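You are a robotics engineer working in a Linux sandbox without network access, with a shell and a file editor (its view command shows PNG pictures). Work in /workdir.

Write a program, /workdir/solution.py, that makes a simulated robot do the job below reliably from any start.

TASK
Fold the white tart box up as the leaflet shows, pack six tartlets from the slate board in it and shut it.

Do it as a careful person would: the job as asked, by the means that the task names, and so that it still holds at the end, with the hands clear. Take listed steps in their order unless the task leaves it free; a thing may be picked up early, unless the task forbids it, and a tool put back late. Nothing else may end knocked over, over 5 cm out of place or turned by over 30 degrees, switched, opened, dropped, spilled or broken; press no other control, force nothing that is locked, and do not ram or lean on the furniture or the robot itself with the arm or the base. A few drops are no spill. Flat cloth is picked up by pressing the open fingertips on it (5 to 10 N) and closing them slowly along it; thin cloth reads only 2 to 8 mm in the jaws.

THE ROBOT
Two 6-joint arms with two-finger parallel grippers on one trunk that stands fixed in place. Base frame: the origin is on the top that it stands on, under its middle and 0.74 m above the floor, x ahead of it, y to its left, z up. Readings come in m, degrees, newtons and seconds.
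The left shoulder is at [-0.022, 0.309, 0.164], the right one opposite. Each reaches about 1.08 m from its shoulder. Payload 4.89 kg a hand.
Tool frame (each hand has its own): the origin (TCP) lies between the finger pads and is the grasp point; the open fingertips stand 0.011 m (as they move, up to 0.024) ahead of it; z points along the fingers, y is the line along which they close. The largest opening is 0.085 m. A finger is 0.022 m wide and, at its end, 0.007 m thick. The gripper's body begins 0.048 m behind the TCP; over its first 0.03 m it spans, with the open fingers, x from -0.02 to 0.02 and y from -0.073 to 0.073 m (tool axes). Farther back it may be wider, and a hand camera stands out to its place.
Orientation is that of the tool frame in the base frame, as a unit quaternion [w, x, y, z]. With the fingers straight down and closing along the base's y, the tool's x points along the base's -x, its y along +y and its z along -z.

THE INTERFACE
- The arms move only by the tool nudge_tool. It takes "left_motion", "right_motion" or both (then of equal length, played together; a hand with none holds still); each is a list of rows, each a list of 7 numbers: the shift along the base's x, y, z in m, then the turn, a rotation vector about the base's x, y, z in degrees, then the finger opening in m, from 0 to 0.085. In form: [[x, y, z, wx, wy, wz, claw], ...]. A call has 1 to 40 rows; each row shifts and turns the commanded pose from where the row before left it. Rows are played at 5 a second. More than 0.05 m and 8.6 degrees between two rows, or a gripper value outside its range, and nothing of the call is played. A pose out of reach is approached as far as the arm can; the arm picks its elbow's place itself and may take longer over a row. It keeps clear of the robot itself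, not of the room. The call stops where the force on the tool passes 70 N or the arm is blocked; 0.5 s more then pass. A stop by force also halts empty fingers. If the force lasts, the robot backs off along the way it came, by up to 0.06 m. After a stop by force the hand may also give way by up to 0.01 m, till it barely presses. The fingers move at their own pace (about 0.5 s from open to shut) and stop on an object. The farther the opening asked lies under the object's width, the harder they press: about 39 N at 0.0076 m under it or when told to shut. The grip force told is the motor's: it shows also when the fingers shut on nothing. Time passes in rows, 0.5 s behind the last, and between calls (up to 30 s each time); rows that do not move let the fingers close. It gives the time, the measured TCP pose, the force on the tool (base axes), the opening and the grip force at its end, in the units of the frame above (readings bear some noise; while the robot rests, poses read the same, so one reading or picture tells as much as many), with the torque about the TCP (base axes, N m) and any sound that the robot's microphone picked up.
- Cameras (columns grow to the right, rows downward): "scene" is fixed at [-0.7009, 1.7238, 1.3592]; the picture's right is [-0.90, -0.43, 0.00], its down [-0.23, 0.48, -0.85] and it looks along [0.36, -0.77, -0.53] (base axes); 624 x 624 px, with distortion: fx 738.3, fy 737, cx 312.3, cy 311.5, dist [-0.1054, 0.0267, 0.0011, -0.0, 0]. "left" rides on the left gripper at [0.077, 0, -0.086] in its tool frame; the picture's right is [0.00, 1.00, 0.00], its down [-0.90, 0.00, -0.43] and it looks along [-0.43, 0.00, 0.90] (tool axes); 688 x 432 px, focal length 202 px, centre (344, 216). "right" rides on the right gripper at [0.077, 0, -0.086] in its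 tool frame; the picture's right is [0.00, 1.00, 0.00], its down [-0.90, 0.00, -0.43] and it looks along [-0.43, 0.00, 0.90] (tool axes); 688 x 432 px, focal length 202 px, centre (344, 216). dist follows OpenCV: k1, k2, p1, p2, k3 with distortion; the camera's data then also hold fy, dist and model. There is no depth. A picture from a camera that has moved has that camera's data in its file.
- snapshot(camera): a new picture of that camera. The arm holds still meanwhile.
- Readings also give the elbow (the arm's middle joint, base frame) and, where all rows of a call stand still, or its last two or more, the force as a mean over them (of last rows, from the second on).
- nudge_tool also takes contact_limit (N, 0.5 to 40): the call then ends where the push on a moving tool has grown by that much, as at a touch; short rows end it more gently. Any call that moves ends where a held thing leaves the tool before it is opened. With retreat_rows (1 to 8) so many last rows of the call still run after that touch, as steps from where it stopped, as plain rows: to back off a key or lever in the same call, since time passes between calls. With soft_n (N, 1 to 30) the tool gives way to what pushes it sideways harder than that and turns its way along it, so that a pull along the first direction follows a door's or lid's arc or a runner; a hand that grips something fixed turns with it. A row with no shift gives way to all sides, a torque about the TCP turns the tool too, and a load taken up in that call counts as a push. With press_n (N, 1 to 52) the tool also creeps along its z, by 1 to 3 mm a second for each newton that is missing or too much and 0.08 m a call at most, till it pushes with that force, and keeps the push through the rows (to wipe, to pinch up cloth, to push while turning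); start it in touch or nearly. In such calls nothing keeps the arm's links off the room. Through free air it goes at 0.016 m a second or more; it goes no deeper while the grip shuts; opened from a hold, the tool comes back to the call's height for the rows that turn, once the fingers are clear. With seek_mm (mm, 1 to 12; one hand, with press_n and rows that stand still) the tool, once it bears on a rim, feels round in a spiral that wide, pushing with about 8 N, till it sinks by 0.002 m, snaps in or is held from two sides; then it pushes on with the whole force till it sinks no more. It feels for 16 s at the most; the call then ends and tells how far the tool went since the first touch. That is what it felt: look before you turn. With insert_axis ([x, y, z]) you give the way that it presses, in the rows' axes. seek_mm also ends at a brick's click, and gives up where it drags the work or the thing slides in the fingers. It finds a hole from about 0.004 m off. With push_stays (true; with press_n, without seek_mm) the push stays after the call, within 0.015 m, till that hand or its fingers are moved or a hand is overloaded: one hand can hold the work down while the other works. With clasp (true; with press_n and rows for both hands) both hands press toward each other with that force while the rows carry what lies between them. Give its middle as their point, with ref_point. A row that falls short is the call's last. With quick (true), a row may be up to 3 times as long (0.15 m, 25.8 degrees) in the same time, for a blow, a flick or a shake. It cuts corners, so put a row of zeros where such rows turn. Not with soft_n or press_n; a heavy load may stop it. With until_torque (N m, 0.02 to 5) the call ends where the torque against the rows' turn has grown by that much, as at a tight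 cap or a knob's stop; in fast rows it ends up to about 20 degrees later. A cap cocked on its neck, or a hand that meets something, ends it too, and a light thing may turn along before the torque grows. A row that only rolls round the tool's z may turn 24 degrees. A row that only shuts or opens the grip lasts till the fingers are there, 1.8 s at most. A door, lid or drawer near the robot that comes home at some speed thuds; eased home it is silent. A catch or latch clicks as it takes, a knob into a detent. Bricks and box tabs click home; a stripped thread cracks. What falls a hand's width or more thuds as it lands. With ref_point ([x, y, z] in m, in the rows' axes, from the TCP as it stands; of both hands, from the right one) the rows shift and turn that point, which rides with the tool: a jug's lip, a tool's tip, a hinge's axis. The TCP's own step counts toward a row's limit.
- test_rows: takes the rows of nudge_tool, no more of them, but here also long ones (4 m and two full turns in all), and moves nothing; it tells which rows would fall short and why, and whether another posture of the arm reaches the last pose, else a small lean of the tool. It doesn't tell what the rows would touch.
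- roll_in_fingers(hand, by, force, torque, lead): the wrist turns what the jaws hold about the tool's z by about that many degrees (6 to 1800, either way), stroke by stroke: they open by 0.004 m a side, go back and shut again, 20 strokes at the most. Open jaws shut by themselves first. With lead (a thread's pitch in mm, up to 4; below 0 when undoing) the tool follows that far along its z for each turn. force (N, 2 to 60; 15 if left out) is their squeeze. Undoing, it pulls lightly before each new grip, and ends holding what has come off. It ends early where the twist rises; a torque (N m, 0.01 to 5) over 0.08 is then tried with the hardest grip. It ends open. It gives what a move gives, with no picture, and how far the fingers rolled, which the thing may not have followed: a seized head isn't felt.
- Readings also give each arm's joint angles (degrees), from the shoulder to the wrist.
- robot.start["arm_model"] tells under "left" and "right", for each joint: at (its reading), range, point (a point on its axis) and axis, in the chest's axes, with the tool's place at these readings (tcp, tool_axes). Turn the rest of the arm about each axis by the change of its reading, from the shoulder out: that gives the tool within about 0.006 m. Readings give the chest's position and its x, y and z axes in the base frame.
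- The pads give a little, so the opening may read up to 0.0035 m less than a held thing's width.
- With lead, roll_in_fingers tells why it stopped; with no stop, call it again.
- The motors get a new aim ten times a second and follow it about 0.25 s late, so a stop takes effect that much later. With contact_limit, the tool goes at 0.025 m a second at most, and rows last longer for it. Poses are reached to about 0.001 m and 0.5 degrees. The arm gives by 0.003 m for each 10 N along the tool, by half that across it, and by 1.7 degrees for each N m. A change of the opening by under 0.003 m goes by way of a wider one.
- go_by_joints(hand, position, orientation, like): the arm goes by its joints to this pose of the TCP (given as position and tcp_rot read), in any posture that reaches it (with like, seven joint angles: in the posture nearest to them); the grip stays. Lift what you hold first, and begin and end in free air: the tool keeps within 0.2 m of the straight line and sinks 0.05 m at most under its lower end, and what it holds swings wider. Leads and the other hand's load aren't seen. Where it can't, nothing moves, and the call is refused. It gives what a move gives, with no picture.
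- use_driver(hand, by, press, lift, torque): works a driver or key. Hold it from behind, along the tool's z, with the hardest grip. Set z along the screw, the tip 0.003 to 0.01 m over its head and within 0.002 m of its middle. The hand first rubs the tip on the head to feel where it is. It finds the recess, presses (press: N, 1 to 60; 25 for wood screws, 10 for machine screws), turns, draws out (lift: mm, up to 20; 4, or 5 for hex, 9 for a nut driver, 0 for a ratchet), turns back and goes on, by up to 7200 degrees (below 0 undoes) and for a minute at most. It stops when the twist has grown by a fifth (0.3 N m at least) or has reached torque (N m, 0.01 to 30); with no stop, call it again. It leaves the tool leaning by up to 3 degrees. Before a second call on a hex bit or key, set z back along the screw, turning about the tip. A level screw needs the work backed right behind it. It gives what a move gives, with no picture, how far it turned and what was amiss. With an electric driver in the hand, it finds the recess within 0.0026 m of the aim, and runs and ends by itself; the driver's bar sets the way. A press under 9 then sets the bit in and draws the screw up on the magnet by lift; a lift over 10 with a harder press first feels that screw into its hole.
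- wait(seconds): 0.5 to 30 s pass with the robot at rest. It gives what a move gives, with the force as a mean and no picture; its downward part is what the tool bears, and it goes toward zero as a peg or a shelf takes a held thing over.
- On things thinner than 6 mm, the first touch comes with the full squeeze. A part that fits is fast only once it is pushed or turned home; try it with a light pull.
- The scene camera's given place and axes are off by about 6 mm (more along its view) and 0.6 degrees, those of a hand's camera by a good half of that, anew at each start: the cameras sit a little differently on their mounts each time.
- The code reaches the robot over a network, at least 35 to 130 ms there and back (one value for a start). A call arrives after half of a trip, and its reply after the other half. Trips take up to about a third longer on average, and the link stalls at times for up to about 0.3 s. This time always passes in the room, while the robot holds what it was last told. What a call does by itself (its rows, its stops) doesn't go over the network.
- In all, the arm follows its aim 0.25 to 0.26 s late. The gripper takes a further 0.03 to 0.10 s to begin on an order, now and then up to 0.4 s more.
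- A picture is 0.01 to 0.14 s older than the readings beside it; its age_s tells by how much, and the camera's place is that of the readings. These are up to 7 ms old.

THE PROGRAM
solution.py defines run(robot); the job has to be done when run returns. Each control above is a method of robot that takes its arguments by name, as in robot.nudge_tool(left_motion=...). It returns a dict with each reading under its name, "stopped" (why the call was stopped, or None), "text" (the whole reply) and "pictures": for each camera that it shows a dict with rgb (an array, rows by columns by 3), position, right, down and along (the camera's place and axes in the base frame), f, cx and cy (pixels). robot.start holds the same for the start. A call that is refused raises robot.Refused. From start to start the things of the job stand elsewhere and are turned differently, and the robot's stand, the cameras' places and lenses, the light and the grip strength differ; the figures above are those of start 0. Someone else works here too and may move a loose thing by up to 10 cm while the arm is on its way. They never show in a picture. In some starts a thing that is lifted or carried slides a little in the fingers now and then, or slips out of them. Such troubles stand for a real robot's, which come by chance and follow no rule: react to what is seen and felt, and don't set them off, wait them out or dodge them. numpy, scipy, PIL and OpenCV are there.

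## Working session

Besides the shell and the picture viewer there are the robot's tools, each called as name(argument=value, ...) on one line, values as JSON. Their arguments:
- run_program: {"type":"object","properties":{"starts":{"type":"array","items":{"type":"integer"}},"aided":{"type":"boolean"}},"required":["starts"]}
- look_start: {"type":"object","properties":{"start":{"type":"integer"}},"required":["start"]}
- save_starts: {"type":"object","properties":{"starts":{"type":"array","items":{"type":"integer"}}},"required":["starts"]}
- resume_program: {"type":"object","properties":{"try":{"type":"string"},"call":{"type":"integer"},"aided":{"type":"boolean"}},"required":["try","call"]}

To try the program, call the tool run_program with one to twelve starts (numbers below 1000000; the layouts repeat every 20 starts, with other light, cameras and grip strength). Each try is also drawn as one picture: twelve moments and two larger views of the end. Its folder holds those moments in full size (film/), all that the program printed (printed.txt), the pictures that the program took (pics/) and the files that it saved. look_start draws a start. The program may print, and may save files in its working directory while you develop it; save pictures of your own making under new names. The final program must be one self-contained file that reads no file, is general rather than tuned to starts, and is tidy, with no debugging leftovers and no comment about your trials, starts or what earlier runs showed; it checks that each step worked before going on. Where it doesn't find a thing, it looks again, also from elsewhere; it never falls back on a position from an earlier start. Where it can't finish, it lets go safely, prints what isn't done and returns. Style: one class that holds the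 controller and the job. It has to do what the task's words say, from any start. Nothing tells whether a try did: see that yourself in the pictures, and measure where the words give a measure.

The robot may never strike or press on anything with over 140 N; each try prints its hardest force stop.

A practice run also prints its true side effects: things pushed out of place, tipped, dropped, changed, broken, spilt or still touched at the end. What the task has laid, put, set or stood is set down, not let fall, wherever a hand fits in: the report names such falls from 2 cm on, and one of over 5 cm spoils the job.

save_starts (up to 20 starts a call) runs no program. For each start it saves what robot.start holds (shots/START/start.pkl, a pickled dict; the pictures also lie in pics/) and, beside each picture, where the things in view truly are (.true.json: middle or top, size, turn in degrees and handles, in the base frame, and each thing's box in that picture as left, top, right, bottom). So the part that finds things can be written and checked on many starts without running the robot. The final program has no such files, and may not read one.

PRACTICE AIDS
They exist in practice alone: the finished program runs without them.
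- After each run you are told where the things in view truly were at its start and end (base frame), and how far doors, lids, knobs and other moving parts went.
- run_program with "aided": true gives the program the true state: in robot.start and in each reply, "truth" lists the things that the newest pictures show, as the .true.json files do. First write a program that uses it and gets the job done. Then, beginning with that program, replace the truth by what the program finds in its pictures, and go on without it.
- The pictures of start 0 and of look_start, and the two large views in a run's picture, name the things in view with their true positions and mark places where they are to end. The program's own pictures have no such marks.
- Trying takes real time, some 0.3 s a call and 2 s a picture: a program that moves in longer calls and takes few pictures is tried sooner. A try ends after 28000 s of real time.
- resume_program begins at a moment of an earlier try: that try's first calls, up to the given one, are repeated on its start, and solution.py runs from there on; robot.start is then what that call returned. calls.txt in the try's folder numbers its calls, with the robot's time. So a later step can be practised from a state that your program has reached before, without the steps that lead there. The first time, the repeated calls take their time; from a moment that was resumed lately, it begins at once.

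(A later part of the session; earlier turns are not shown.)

```bash
cd /workdir; ls; ls src dev; wc -l src/* dev/*.py; cat src/0_head.py
```

```text
dev
pics
runs
shots
solution.py
src
start0
dev:
__pycache__
an.py
build.py
card.py
core.py
dry.py
dry2.py
dv.py
ed.py
geo.py
harness.py
lg.sh
lib.py
model.py
ops.py
space.py
survey053.py

src:
0_head.py
1_arms.py
3_walls.py
4_lid.py
5_job.py
   131 src/0_head.py
   136 src/1_arms.py
   250 src/3_walls.py
   242 src/4_lid.py
    46 src/5_job.py
    58 dev/an.py
     5 dev/build.py
    55 dev/card.py
   199 dev/core.py
    49 dev/dry.py
    59 dev/dry2.py
    59 dev/dv.py
     7 dev/ed.py
    13 dev/geo.py
    85 dev/harness.py
   133 dev/lib.py
    73 dev/model.py
   219 dev/ops.py
    36 dev/space.py
    28 dev/survey053.py
  1883 total
"""Folds the white tart box as the leaflet shows, packs six tartlets into it and shuts it.

Lengths are in mm, angles in degrees. The work frame is the base frame, mirrored if need be so that the
blank lies at positive y; the near hand is the one on that side. The box frame has u to the box's right
and v toward its lid. A hand pose is [x, y, z, lean toward x, lean toward y, roll, opening].
"""
import re

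import cv2
import numpy as np
from scipy.spatial.transform import Rotation

NEAR, FAR = "near", "far"
HANDS = (NEAR, FAR)
UP = np.array([0.0, 0.0, 1.0])
DOWNWARD = np.diag([-1.0, 1.0, -1.0])
NEAR_FOOT, FAR_FOOT = np.array([60.0, 420.0]), np.array([60.0, -420.0])
NEAR_PARK = np.array([320.0, 300, 330, 0, 0, -90, 0])
ELBOW_ROOM = 272
HALF_CARD = 1.5


def band(half_width, start, end):
    return [(-half_width, start), (half_width, start), (half_width, end), (-half_width, end)]


def blank_panels():
    """Each panel's parent, a point of its hinge, its direction from the hinge and its outline, lying flat."""
    panels = {
        "base": (None, (0, -83), (0, 1), band(106.5, -81.5, 81.5)),
        "front": ("base", (0, -81.5), (0, -1), band(106.5, -126.7, -81.5)),
        "top": ("front", (0, -126.7), (0, -1), band(106.5, -133.4, -126.7)),
        "inner": ("top", (0, -133.4), (0, -1), band(103, -175, -133.4)),
        "back": ("base", (0, 81.5), (0, 1), band(106.5, 81.5, 126.7)),
        "lid": ("back", (0, 126.7), (0, 1), band(103, 126.7, 280)),
        "flap": ("lid", (0, 280), (0, 1), [(-97, 280), (97, 280), (87, 316), (-87, 316)]),
    }
    for side, name in ((1, "right"), (-1, "left")):
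        for part, parent, hinge, out, outline in (
                ("side", "base", (106.5, 0), (1, 0), [(106.5, -78.2), (151.7, -78.2), (151.7, 78.2), (106.5, 78.2)]),
                ("front ear", name + " side", (0, -78.2), (0, -1),
                 [(109, -78.2), (109, -135.5), (141, -135.5), (150.5, -120.5), (150.5, -78.2)]),
                ("back ear", name + " side", (0, 78.2), (0, 1),
                 [(109, 78.2), (150.5, 78.2), (150.5, 113.8), (141, 128.8), (109, 128.8)]),
                ("wing", "lid", (103, 0), (1, 0),
                 [(103, 133), (120, 140), (133, 155), (138.5, 173), (138.5, 259), (103, 272)])):
            flip = np.array([side, 1])
            panels[f"{name} {part}"] = (parent, hinge * flip, out * flip, (outline * flip)[::side])
    return panels


PANELS = blank_panels()
# Lean of the hand along an ear's swing, by side and end of the box.
EAR_LEANS = {
    (-1, 1): ((-12, -22), (-20, -14), (-24, -4), (-22, -5), (-12, -15)),
    (1, 1): ((6, -20), (14, -10), (14, -2), (10, -8), (8, -12)),
    (-1, -1): ((-6, 0), (-8, -2), (-6, -4), (-6, -4), (-6, -2)),
    (1, -1): ((10, -12), (10, -12), (8, -12), (5, -12), (5, -12)),
}
# Each tartlet's place in the box, with the roll and the tilt of the hand that sets it there.
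PLACES = (((-60, 30), 150, -8), ((-60, -26), 45, 4), ((0, 30), 45, 0),
          ((60, 30), 30, -8), ((0, -26), 45, 0), ((60, -26), 45, 0))


def turn(axis, degrees):
    return cv2.Rodrigues(np.asarray(axis, float) * np.radians(degrees))[0]


def cs(degrees):
    return np.cos(np.radians(degrees)), np.sin(np.radians(degrees))


def spin(xy, degrees):
    c, s = cs(degrees)
    return np.array([c * xy[0] - s * xy[1], s * xy[0] + c * xy[1]])


def named(side, part):
    return ("right " if side > 0 else "left ") + part


def panel_frames(folds):
    """Rotation and shift that take each panel from the flat blank to its place in the box frame."""
    frames = {}
    for name, (parent, hinge, out, _) in PANELS.items():
        axes = turn((out[1], -out[0], 0), folds.get(name, 0))
        pivot = np.array([*hinge, HALF_CARD if parent else 0])
        above, shift = frames[parent] if parent else (np.eye(3), 0)
        frames[name] = above @ axes, above @ (pivot - axes @ pivot) + shift
    return frames


def attitude(pose):
    """Tool axes of a hand pose."""
    return turn((-pose[4], pose[3], 0), 1) @ turn(UP, pose[5]) @ DOWNWARD


def lean_and_roll(axes, about):
    """Lean and roll of tool axes; of the rolls that fit, the one nearest to about."""
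    tilt = np.degrees(np.arccos(np.clip(-axes[2, 2], -1, 1)))
    lean = -axes[:2, 2] * tilt / max(np.hypot(*axes[:2, 2]), 1e-9)
    across = attitude([0, 0, 0, *lean, 0]).T @ axes[:, 1]
    return lean, about + (np.degrees(np.arctan2(across[0], across[1])) - about + 180) % 360 - 180


def tip_offset(opening, finger):
    """Tool-frame place of one fingertip (finger 1 or -1), or of the middle between the two (finger 0)."""
    depth = np.interp(opening, [0, 20, 40, 60, 85], [24, 24.2, 22.5, 19, 11])
    return np.array([0.0, finger * opening / 2, depth])


def hand_pose(tip, lean=(0, 0), roll=0, opening=0, finger=0):
    pose = np.array([0, 0, 0, lean[0], lean[1], roll, opening], float)
    pose[:3] = np.asarray(tip, float) - attitude(pose) @ tip_offset(opening, finger)
    return pose


def raised(pose, height):
    return pose + np.array([0, 0, height, 0, 0, 0, 0])


class TartBoxJob:
    def __init__(self, robot):
        self.robot = robot
        self.reply = robot.start
        self.heard = ""
        self.box = np.zeros(3)
        self.folds = dict.fromkeys(PANELS, 0.0)
        self.mounts = {"left": np.zeros(6), "right": np.zeros(6)}
        self.face(False)
```

```bash
cd /workdir; cat src/1_arms.py src/3_walls.py
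```

```text
    # ----- The arms -----

    def face(self, mirrored):
        """Sets up the work frame."""
        self.mirrored = mirrored
        self.mirror = np.array([1.0, -1.0 if mirrored else 1.0, 1.0])
        self.arm = {NEAR: "right", FAR: "left"} if mirrored else {NEAR: "left", FAR: "right"}
        self.aim = {hand: self.measured(hand) for hand in HANDS}

    def reading(self, hand, name):
        return self.reply[self.arm[hand] + "_" + name]

    def opening(self, hand):
        return float(np.clip(1000 * self.reading(hand, "grip_width"), 0, 85))

    def measured(self, hand):
        w, x, y, z = self.reading(hand, "tcp_rot")
        axes = Rotation.from_quat([x, y, z, w]).as_matrix() * np.outer(self.mirror, self.mirror)
        joints = self.reading(hand, "joint angles")
        lean, roll = lean_and_roll(axes, (joints[6] - joints[0]) * (1 if hand == NEAR else -1))
        return np.array([*(1000 * self.mirror * self.reading(hand, "position")), *lean, roll, self.opening(hand)])

    def force(self, hand):
        """Force on a hand in the box's axes."""
        force = self.mirror * self.reply.get(self.arm[hand] + "_mean force", self.reading(hand, "ft_force"))
        return np.array([*spin(force, -self.box[2]), force[2]])

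    def at(self, tip, lean=(0, 0), roll=0, opening=0, finger=0):
        """Hand pose for a fingertip place, lean and roll that are given in the box frame."""
        yaw = self.box[2]
        return hand_pose([*(self.box[:2] + spin(tip, yaw)), tip[2]], spin(lean, yaw), roll + yaw, opening, finger)

    def rows(self, poses):
        rows = []
        for a, b in zip(poses, poses[1:]):
            twist = Rotation.from_matrix(attitude(b) @ attitude(a).T).as_rotvec(degrees=True)
            row = [*((b - a)[:3] * self.mirror / 1000), *(twist * self.mirror * self.mirror[1]), np.clip(b[6], 0, 85) / 1000]
            rows.append([float(value) for value in row])
        return rows

    def send(self, poses, options):
        motions = {self.arm[hand] + "_motion": self.rows(part) for hand, part in poses.items()}
        self.note(self.robot.nudge_tool(**motions, **options))

    def note(self, reply):
        self.reply = reply
        self.heard += " ".join(re.findall(r"heard: (.*)", reply["text"])) + " "

    def play(self, paths, step=40, turn_step=8, rest=0, carrying=False, **options):
        """Moves one hand or both through their poses. Tells whether no touch or lost load ended it early."""
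        poses = {hand: [self.aim[hand]] for hand in paths}
        for goals in zip(*paths.values()):
            changes = [goal - poses[hand][-1] for hand, goal in zip(paths, goals)]
            count = max(max(np.linalg.norm(c[:3]) / step, (np.hypot(*c[3:5]) + abs(c[5])) / turn_step) for c in changes)
            for hand, goal in zip(paths, goals):
                poses[hand] += list(np.linspace(poses[hand][-1], goal, int(np.ceil(max(count, 1))) + 1)[1:])
        poses = {hand: part + part[-1:] * rest for hand, part in poses.items()}
        length = len(poses[next(iter(poses))])
        for start in range(0, length - 1, 40):
            self.send({hand: part[start:start + 41] for hand, part in poses.items()}, options)
            stop = self.reply["stopped"]
            for hand, part in poses.items():
                self.aim[hand] = part[:start + 41][-1].copy()
                if stop or "press_n" in options:
                    self.aim[hand][:6] = self.measured(hand)[:6]
            if not stop:
                continue
            if "left the tool" in stop and not carrying:
                done = min(start + int(re.search(r"row (\d+)", stop).group(1)) + 1, length - 1)
                return self.play({hand: part[done:] for hand, part in poses.items()}, step * 1.5, min(turn_step * 1.5, 8), **options)
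            if "left the tool" in stop or "contact_limit" in options:
                return False
            raise RuntimeError("an arm was stopped on its way")
        return True

    def move(self, hand, *path, **options):
        return self.play({hand: path}, **options)

    def shifted(self, hand, dx=0, dy=0, dz=0):
        return self.aim[hand] + [dx, dy, dz, 0, 0, 0, 0]

    def grip(self, hand, opening, rest=2):
        self.move(hand, np.append(self.aim[hand][:6], opening), rest=rest)

    def miss(self, hand):
        return np.linalg.norm((self.measured(hand) - self.aim[hand])[:3])

    def settle(self, hand):
        """Brings a hand that is in free air exactly to its aim."""
        goal = self.aim[hand]
        x, y, z, w = Rotation.from_matrix(attitude(goal) * np.outer(self.mirror, self.mirror)).as_quat().tolist()
        try:
            self.note(self.robot.go_by_joints(hand=self.arm[hand], position=(goal[:3] * self.mirror / 1000).tolist(),
                                              orientation=[w, x, y, z], like=self.reading(hand, "joint angles")))
        except self.robot.Refused:
            if self.miss(hand) > 2.5:
                self.aim[hand] = np.append(self.measured(hand)[:6], goal[6])
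                self.move(hand, goal, step=10, rest=1)
        self.check(self.miss(hand) < 4, "a hand does not reach its place")

    def lift(self, hand, height=60):
        self.move(hand, self.shifted(hand, dz=height), step=15)
        self.settle(hand)

    @staticmethod
    def way_round(start, goal):
        """Poses that keep the near hand at a distance from its own shoulder."""
        ends = [pose[:2] - NEAR_FOOT for pose in (start, goal)]
        bearings = [np.arctan2(x, -y) for x, y in ends]
        radii = [max(np.linalg.norm(end), ELBOW_ROOM) for end in ends]
        count = int(abs(bearings[1] - bearings[0]) / 0.2)
        poses = []
        for share in np.linspace(0, 1, count + 2)[1:-1] if count > 1 else []:
            pose = start + share * (goal - start)
            bearing, radius = np.interp(share, [0, 1], bearings), np.interp(share, [0, 1], radii)
            pose[:2] = NEAR_FOOT + radius * np.array([np.sin(bearing), -np.cos(bearing)])
            pose[3:5] = start[3:5] * max(0, 1 - 3 * share) + goal[3:5] * max(0, 3 * share - 2)
            poses.append(pose)
        return poses

    def travel(self, hand, goal, height=150):
        """Up, across and down to a pose in free air."""
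        start, over = self.aim[hand].copy(), goal.copy()
        start[2], over[2] = max(start[2], height), max(over[2], height)
        self.move(hand, start, *(self.way_round(start, over) if hand == NEAR else []), over, rest=1)
        if over[2] > goal[2]:
            if self.miss(hand) > 4:
                self.settle(hand)
            self.move(hand, goal, step=25)
        self.settle(hand)

    @staticmethod
    def check(holds, complaint):
        if not holds:
            raise RuntimeError(complaint)

    # ----- Moving and holding the blank -----

    def unturned(self, place, lean, roll):
        """Place, lean and roll that are given along the work frame's axes, in the box frame."""
        return spin(place, -self.box[2]), spin(lean, -self.box[2]), roll - self.box[2]

    def touch_down(self, hand, place, lean, roll):
        """Sets shut fingers on the card."""
        self.travel(hand, self.at((*place, 13), lean, roll), 110)
        touched = not self.move(hand, self.at((*place, -3), lean, roll), step=2, contact_limit=3)
        self.check(touched, "the fingers do not meet the card")

    def hold(self, hand, place, lean, roll, newtons):
        self.touch_down(hand, place, lean, roll)
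        self.move(hand, rest=4, press_n=newtons, insert_axis=[0, 0, -1], push_stays=True)

    def stand_back(self):
        """Takes the far hand off the box, to where it sees it."""
        if self.aim[FAR][2] < 100:
            self.lift(FAR, 70)
        self.travel(FAR, np.array([170, -20, 150, 0, -20, 90, 0.0]))

    def station(self, x, y, yaw):
        """A working place for the box, a little farther out where the leaflet stands behind the mast."""
        return np.array([x + 12.0 * self.mirrored, y, yaw])

    def off_station(self, station, reach=5, swing=2.5):
        return np.linalg.norm(self.box[:2] - station[:2]) > reach or abs(self.box[2] - station[2]) > swing

    def drag_blank(self, goal):
        """Drags the flat blank under a leaning fingertip to where both hands reach round it."""
        for _ in range(8):
            way = (goal - self.box[:2]) / 0.85
            if np.linalg.norm(way) < 8:
                return
            way *= min(1, 90 / np.linalg.norm(way))
            self.touch_down(FAR, *self.unturned((np.clip(170 - self.box[0], 10, 70), -45), (15, 0), 0))
            self.move(FAR, self.shifted(FAR, dz=-4), self.shifted(FAR, *way, -4), step=4, rest=1)
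            self.move(FAR, self.shifted(FAR, dz=25), step=10)
            self.box[:2] += 0.85 * way
            self.travel(FAR, np.array([170, 130, 190, 0, 0, 90, 0.0]))
            self.locate(reach=25)
        raise RuntimeError("the blank does not follow the finger")

    def slide(self, station, along=0, by_way_of=()):
        """Takes the box by its right side with the near hand and sets it at a station."""
        for _ in range(3):
            if not self.off_station(station):
                return
            self.stand_back()

            def astride(opening, height=22):
                return self.at((109.5, along, height), (8, 0), -90, opening)

            self.travel(NEAR, astride(34, 65), 110)
            self.locate()
            self.move(NEAR, astride(34, 65), astride(34), step=15, rest=1)
            self.grip(NEAR, 0)
            path = []
            for goal in (*by_way_of, station):
                for self.box in np.linspace(self.box, goal, 4)[1:]:
                    path.append(astride(0))
            if self.opening(NEAR) > 1.5:
                self.move(NEAR, *path, step=8, turn_step=2, rest=2)
            self.grip(NEAR, 30, rest=1)
            self.lift(NEAR, 50)
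            self.locate()
            by_way_of = ()
        self.check(not self.off_station(station, 8, 4), "the box does not follow the hand")

    # ----- Sides, ears and front wall -----

    def edge_pose(self, out, hinge, along, radius, angle, lean, roll, under=0):
        """Shut fingers whose leading edge is at a point of a base panel that stands at an angle."""
        out, (c, s) = np.array(out, float), cs(angle)
        point = (hinge + radius * c + under * s) * out + along * np.abs(out[::-1])
        pose = self.at((*point, HALF_CARD + radius * s - under * c), lean * out, roll)
        width = attitude(pose)[:, 0]
        pose[:3] += 11 * width * np.sign(width[:2] @ spin(out, self.box[2]))
        return pose

    def catch_edge(self, hand, pose, width, out, push):
        """Sets the fingertips on the table and against a flat panel's edge. Gives the edge's offset and the height."""
        self.move(hand, raised(pose(width + 7, 0, 2), 10), raised(pose(width + 7, 0, 2), 5), step=20)
        self.settle(hand)
        height, radius = -2.0, width - 3
        for _ in range(5):
            self.move(hand, raised(pose(width + 7, 0, 2), height), step=0.7, rest=2)
            felt = self.force(hand)[2]
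            if 1 < felt < 6:
                break
            height += (felt - 3) / 3.5 if felt > 1 else -1
        for _ in range(6):
            self.move(hand, raised(pose(radius, 0, 2), height), step=1.5, rest=2)
            felt = self.force(hand)[:2] @ out
            if abs(felt - push) < 2.5:
                return radius + felt / 2.3 - width, height
            radius -= np.clip((push - felt) / 2.5, -2, 3)
        raise RuntimeError("the fingers do not catch the card's edge")

    def fold_side(self, side):
        name, out, offset = named(side, "side"), np.array([side, 0]), 0

        def pose(radius, angle, lean, under=0):
            along, roll = (10 + max(-self.box[2] - 10, 0) / 2, 0) if side > 0 else (-22, -180)
            return self.edge_pose(out, 106.5 + offset, along, radius, angle, lean, roll, under)

        if side < 0:
            self.slide(self.station(106, 195, 0), 10)
        self.stand_back()
        self.travel(NEAR, raised(pose(52, 0, 2), 70), 120)
        self.hold(FAR, (0 if side > 0 else 20, -58), spin((14, -28), -self.box[2]), 90 - self.box[2], 42)
        self.locate()
        if self.folds[name] < 9:
            offset, height = self.catch_edge(NEAR, pose, 45.2, out, 10)
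            self.move(NEAR, *[raised(pose(37.8, angle, min(15, 2 + 0.6 * angle)), height)
                              for angle in (0, 8, 14, 20, 26, 32, 38, 44)], step=2, rest=2)
            self.move(NEAR, raised(pose(46, 20, 10), -2), raised(pose(52, 0, 8), 3), step=4)
            offset = 0
            self.locate()
        else:
            self.move(NEAR, raised(pose(54, 0, 8), 3), step=10, rest=1)
        self.move(NEAR, raised(pose(38, 0, 10), 3), step=3, rest=2)
        offset = -1
        self.move(NEAR, *[pose(40 - angle / 10, angle, 12) for angle in (10, 20, 30, 40)], step=2.5, rest=2)
        self.move(NEAR, *[pose(radius, angle, 10) for radius, angle in ((36, 50), (35, 60), (34, 70), (33, 85))],
                  *[pose(32, angle, 8, HALF_CARD) for angle in (105, 120, 135, 147)], step=3)
        self.move(NEAR, rest=35)
        self.move(NEAR, *[pose(35, angle, 8, HALF_CARD) for angle in (130, 110, 90, 75)],
                  raised(pose(45, 70, 8), 30), raised(pose(45, 70, 8), 70), step=8, rest=1)
        self.confirm(name, 81, 72, 100)

    def ear_pose(self, side, end, angle, returning=False):
        """One finger behind an ear that stands at an angle; the other stays outside the side wall."""
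        lean = [np.interp(angle, [0, 30, 60, 90, 150], column) for column in zip(*EAR_LEANS[side, end])]
        roll = 90 if (side, end) == (1, -1) else -90
        axes, (c, s) = attitude([0, 0, 0, *lean, roll]), cs(angle)
        finger, rise = -side * np.sign(axes[0, 1]), -30 / axes[2, 2]
        corners = np.array([axes @ [x, finger * y, -z] for x in (-11, 11)
                            for y, z in ((0, 0), (7, 0), (12, 8), (12, rise), (0, rise))])[:, :2]
        along, behind = np.array([-side * s, end * c]), np.array([side * c, end * s])
        depth = corners @ behind
        touch = np.average(corners, axis=0, weights=np.exp(-(depth - depth.min()) / 2))
        tip = (np.array([106.5 * side, 78.2 * end]) + along * (np.interp(angle, [90, 150], [30, 36]) - touch @ along)
               + behind * (HALF_CARD - depth.min()))
        outside = 112 if returning else np.interp(angle, [115, 150], [126, 109.5])
        opening = max(outside - side * tip[0], 0) * np.clip(angle / 35 - 1, 0, 1)
        return self.at((*tip, 14), lean, roll, opening, finger)

    def fold_ear(self, side, end):
        name, hand = named(side, "back ear" if end > 0 else "front ear"), FAR if (side, end) == (1, -1) else NEAR
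        if (side, end) == (-1, 1):
            self.slide((130, 174, 19), 10, [(132, 195, 5)])
        else:
            self.slide((110, 205, -10), -10, [(132, 195, 5)] if self.box[2] > 5 else [])
        if hand == FAR:
            self.stand_back()
            self.hold(NEAR, (-50, 20), (10, -20), 45, 20)
        self.travel(hand, raised(self.ear_pose(side, end, -36), 60), 110)
        if hand == NEAR and self.aim[FAR][2] > 60:
            self.hold(FAR, *(((40, -50), (0, -30), 90) if (side, end) == (-1, 1) else ((70, -105), (10, -30), 180)), 20)
        self.locate()
        self.move(hand, raised(self.ear_pose(side, end, -36), 45), self.ear_pose(side, end, -36), step=10)
        self.move(hand, *[self.ear_pose(side, end, angle) for angle in range(-20, 91, 10)], step=6, rest=2)
        self.move(hand, *[self.ear_pose(side, end, angle) for angle in np.linspace(100, 165, 7)], step=4, rest=6)
        self.move(hand, *[self.ear_pose(side, end, angle, True) for angle in (150, 135, 120, 110, 100, 90, 80, 74)],
                  raised(self.ear_pose(side, end, 74, True), 65), step=8, rest=1)
        self.confirm(name, 87, 74, 105)

    def crease_front(self):
        """Catches the front wall's free edge and bends its inner wall over, so that fingers get under it."""
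        out, offset = np.array([0, -1]), 0

        def pose(radius, angle, lean):
            return self.edge_pose(out, 133.4 + offset, 0, radius, angle, lean, 90)

        self.travel(FAR, raised(pose(48, 0, 2), 70), 120)
        self.locate()
        offset, height = self.catch_edge(FAR, pose, 41.6, out, 12)
        self.move(FAR, raised(pose(33.4, 0, 2), height), step=1.5, rest=1)
        self.move(FAR, *[raised(pose(*point), height) for point in (
            (33.6, 8, 5), (34, 15, 9), (34.5, 23, 13), (35, 30, 16), (35.5, 37, 18), (36, 45, 20))], step=1.5)
        self.move(FAR, *[pose(35, angle, 20) for angle in (55, 70, 85, 100, 112, 125)], step=2.5, rest=10)
        self.move(FAR, *[pose(38, angle, 20) for angle in (100, 80, 55)], pose(55, 35, 20), step=6)

    def lift_front(self):
        """Takes the inner wall between the fingers and lifts the front wall off the table by it."""
        def pose(angle, opening, out=0):
            axes, shift = panel_frames({"front": angle, "top": 5, "inner": 52 - angle / 5})["inner"]
            return self.at(axes @ [0, -155 - out, HALF_CARD] + shift, (0, 0.8 * angle - 33), 180, opening)

        self.move(FAR, pose(0, 26, 45), step=10, rest=1)
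        self.locate()
        self.move(FAR, pose(0, 26, 35), pose(0, 26), step=8, rest=1)
        self.grip(FAR, 0)
        self.check(1.5 < self.opening(FAR) < 6, "the fingers miss the inner wall")
        self.move(FAR, *[pose(angle, 0) for angle in range(10, 71, 10)], step=5, turn_step=4, rest=4)
        self.move(FAR, pose(55, 0), pose(38, 0), step=8, turn_step=6)
        self.grip(FAR, 26, rest=1)
        self.move(FAR, pose(38, 26, 40), step=12)

    def roll_front(self):
        """One finger swings the wall up and turns its inner wall down over the ears; the other then backs the wall."""
        def pose(v, z, lean, outer=0):
            return self.at((0, v, z), (0, -lean), 180, (v - outer) / cs(lean)[0] if outer else 0, -1)

        def sweep(*path, step=3):
            self.move(FAR, *[pose(*point) for point in path], step=step, rest=2)

        def behind(radius, angle, lean):
            (c, s), (c_lean, s_lean) = cs(angle), cs(lean)
            return -81.5 - radius * c - 10 * c_lean, HALF_CARD + radius * s - 7 * s_lean, lean

        self.move(FAR, pose(-165, 90, 15), pose(-160, 20, 28), step=15)
        self.locate()
        sweep(behind(62, 18, 28), behind(46, 25, 28), behind(44, 45, 28), behind(44, 65, 24), behind(44, 90, 18), step=4)
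        sweep((-89, 53, 15), (-80, 60, 10), (-70, 60, 5))
        sweep((-66, 53, 0))
        sweep((-65, 54, -5, -110))
        sweep((-63, 51, 14, -108))
        sweep((-56, 46, 14, -85))
        sweep((-50, 30, 6, -83), (-46, 16, 0, -83), (-46, 5, 0, -83))
        sweep((-60, 5, 0, -83), (-68, 5, 0, -83), step=2)
        sweep((-74, 5, 0, -82), (-79, 5, 0, -79), step=2)

    def lock_front(self):
        """Presses the rolled wall down till its tabs are in their slots."""
        def above(v, z, opening=0):
            return self.at((0, v, z), (0, 0), 180, opening)

        self.move(FAR, above(-79, 6, 22), rest=1)
        self.move(FAR, above(-78, 60, 20), above(-76, 58), step=10, rest=1)
        for height in (42, 36):
            self.move(FAR, above(-76, height), step=3, rest=2)
        self.move(FAR, above(-76, 60), step=8, rest=1)

    def fold_front(self):
        self.stand_back()
        if self.aim[NEAR][2] < 60:
            self.lift(NEAR)
        self.slide((130, 205, 0))
        self.hold(NEAR, (65, 40), (28, 0), 0, 42)
        self.crease_front()
        self.lift_front()
        self.roll_front()
        self.lock_front()
        self.folds.update({name: 90.0 for name in PANELS if name.endswith(("side", "ear", "top", "inner"))})
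        self.lift(FAR, 50)
        self.confirm("front", 90, 84, 96)
```

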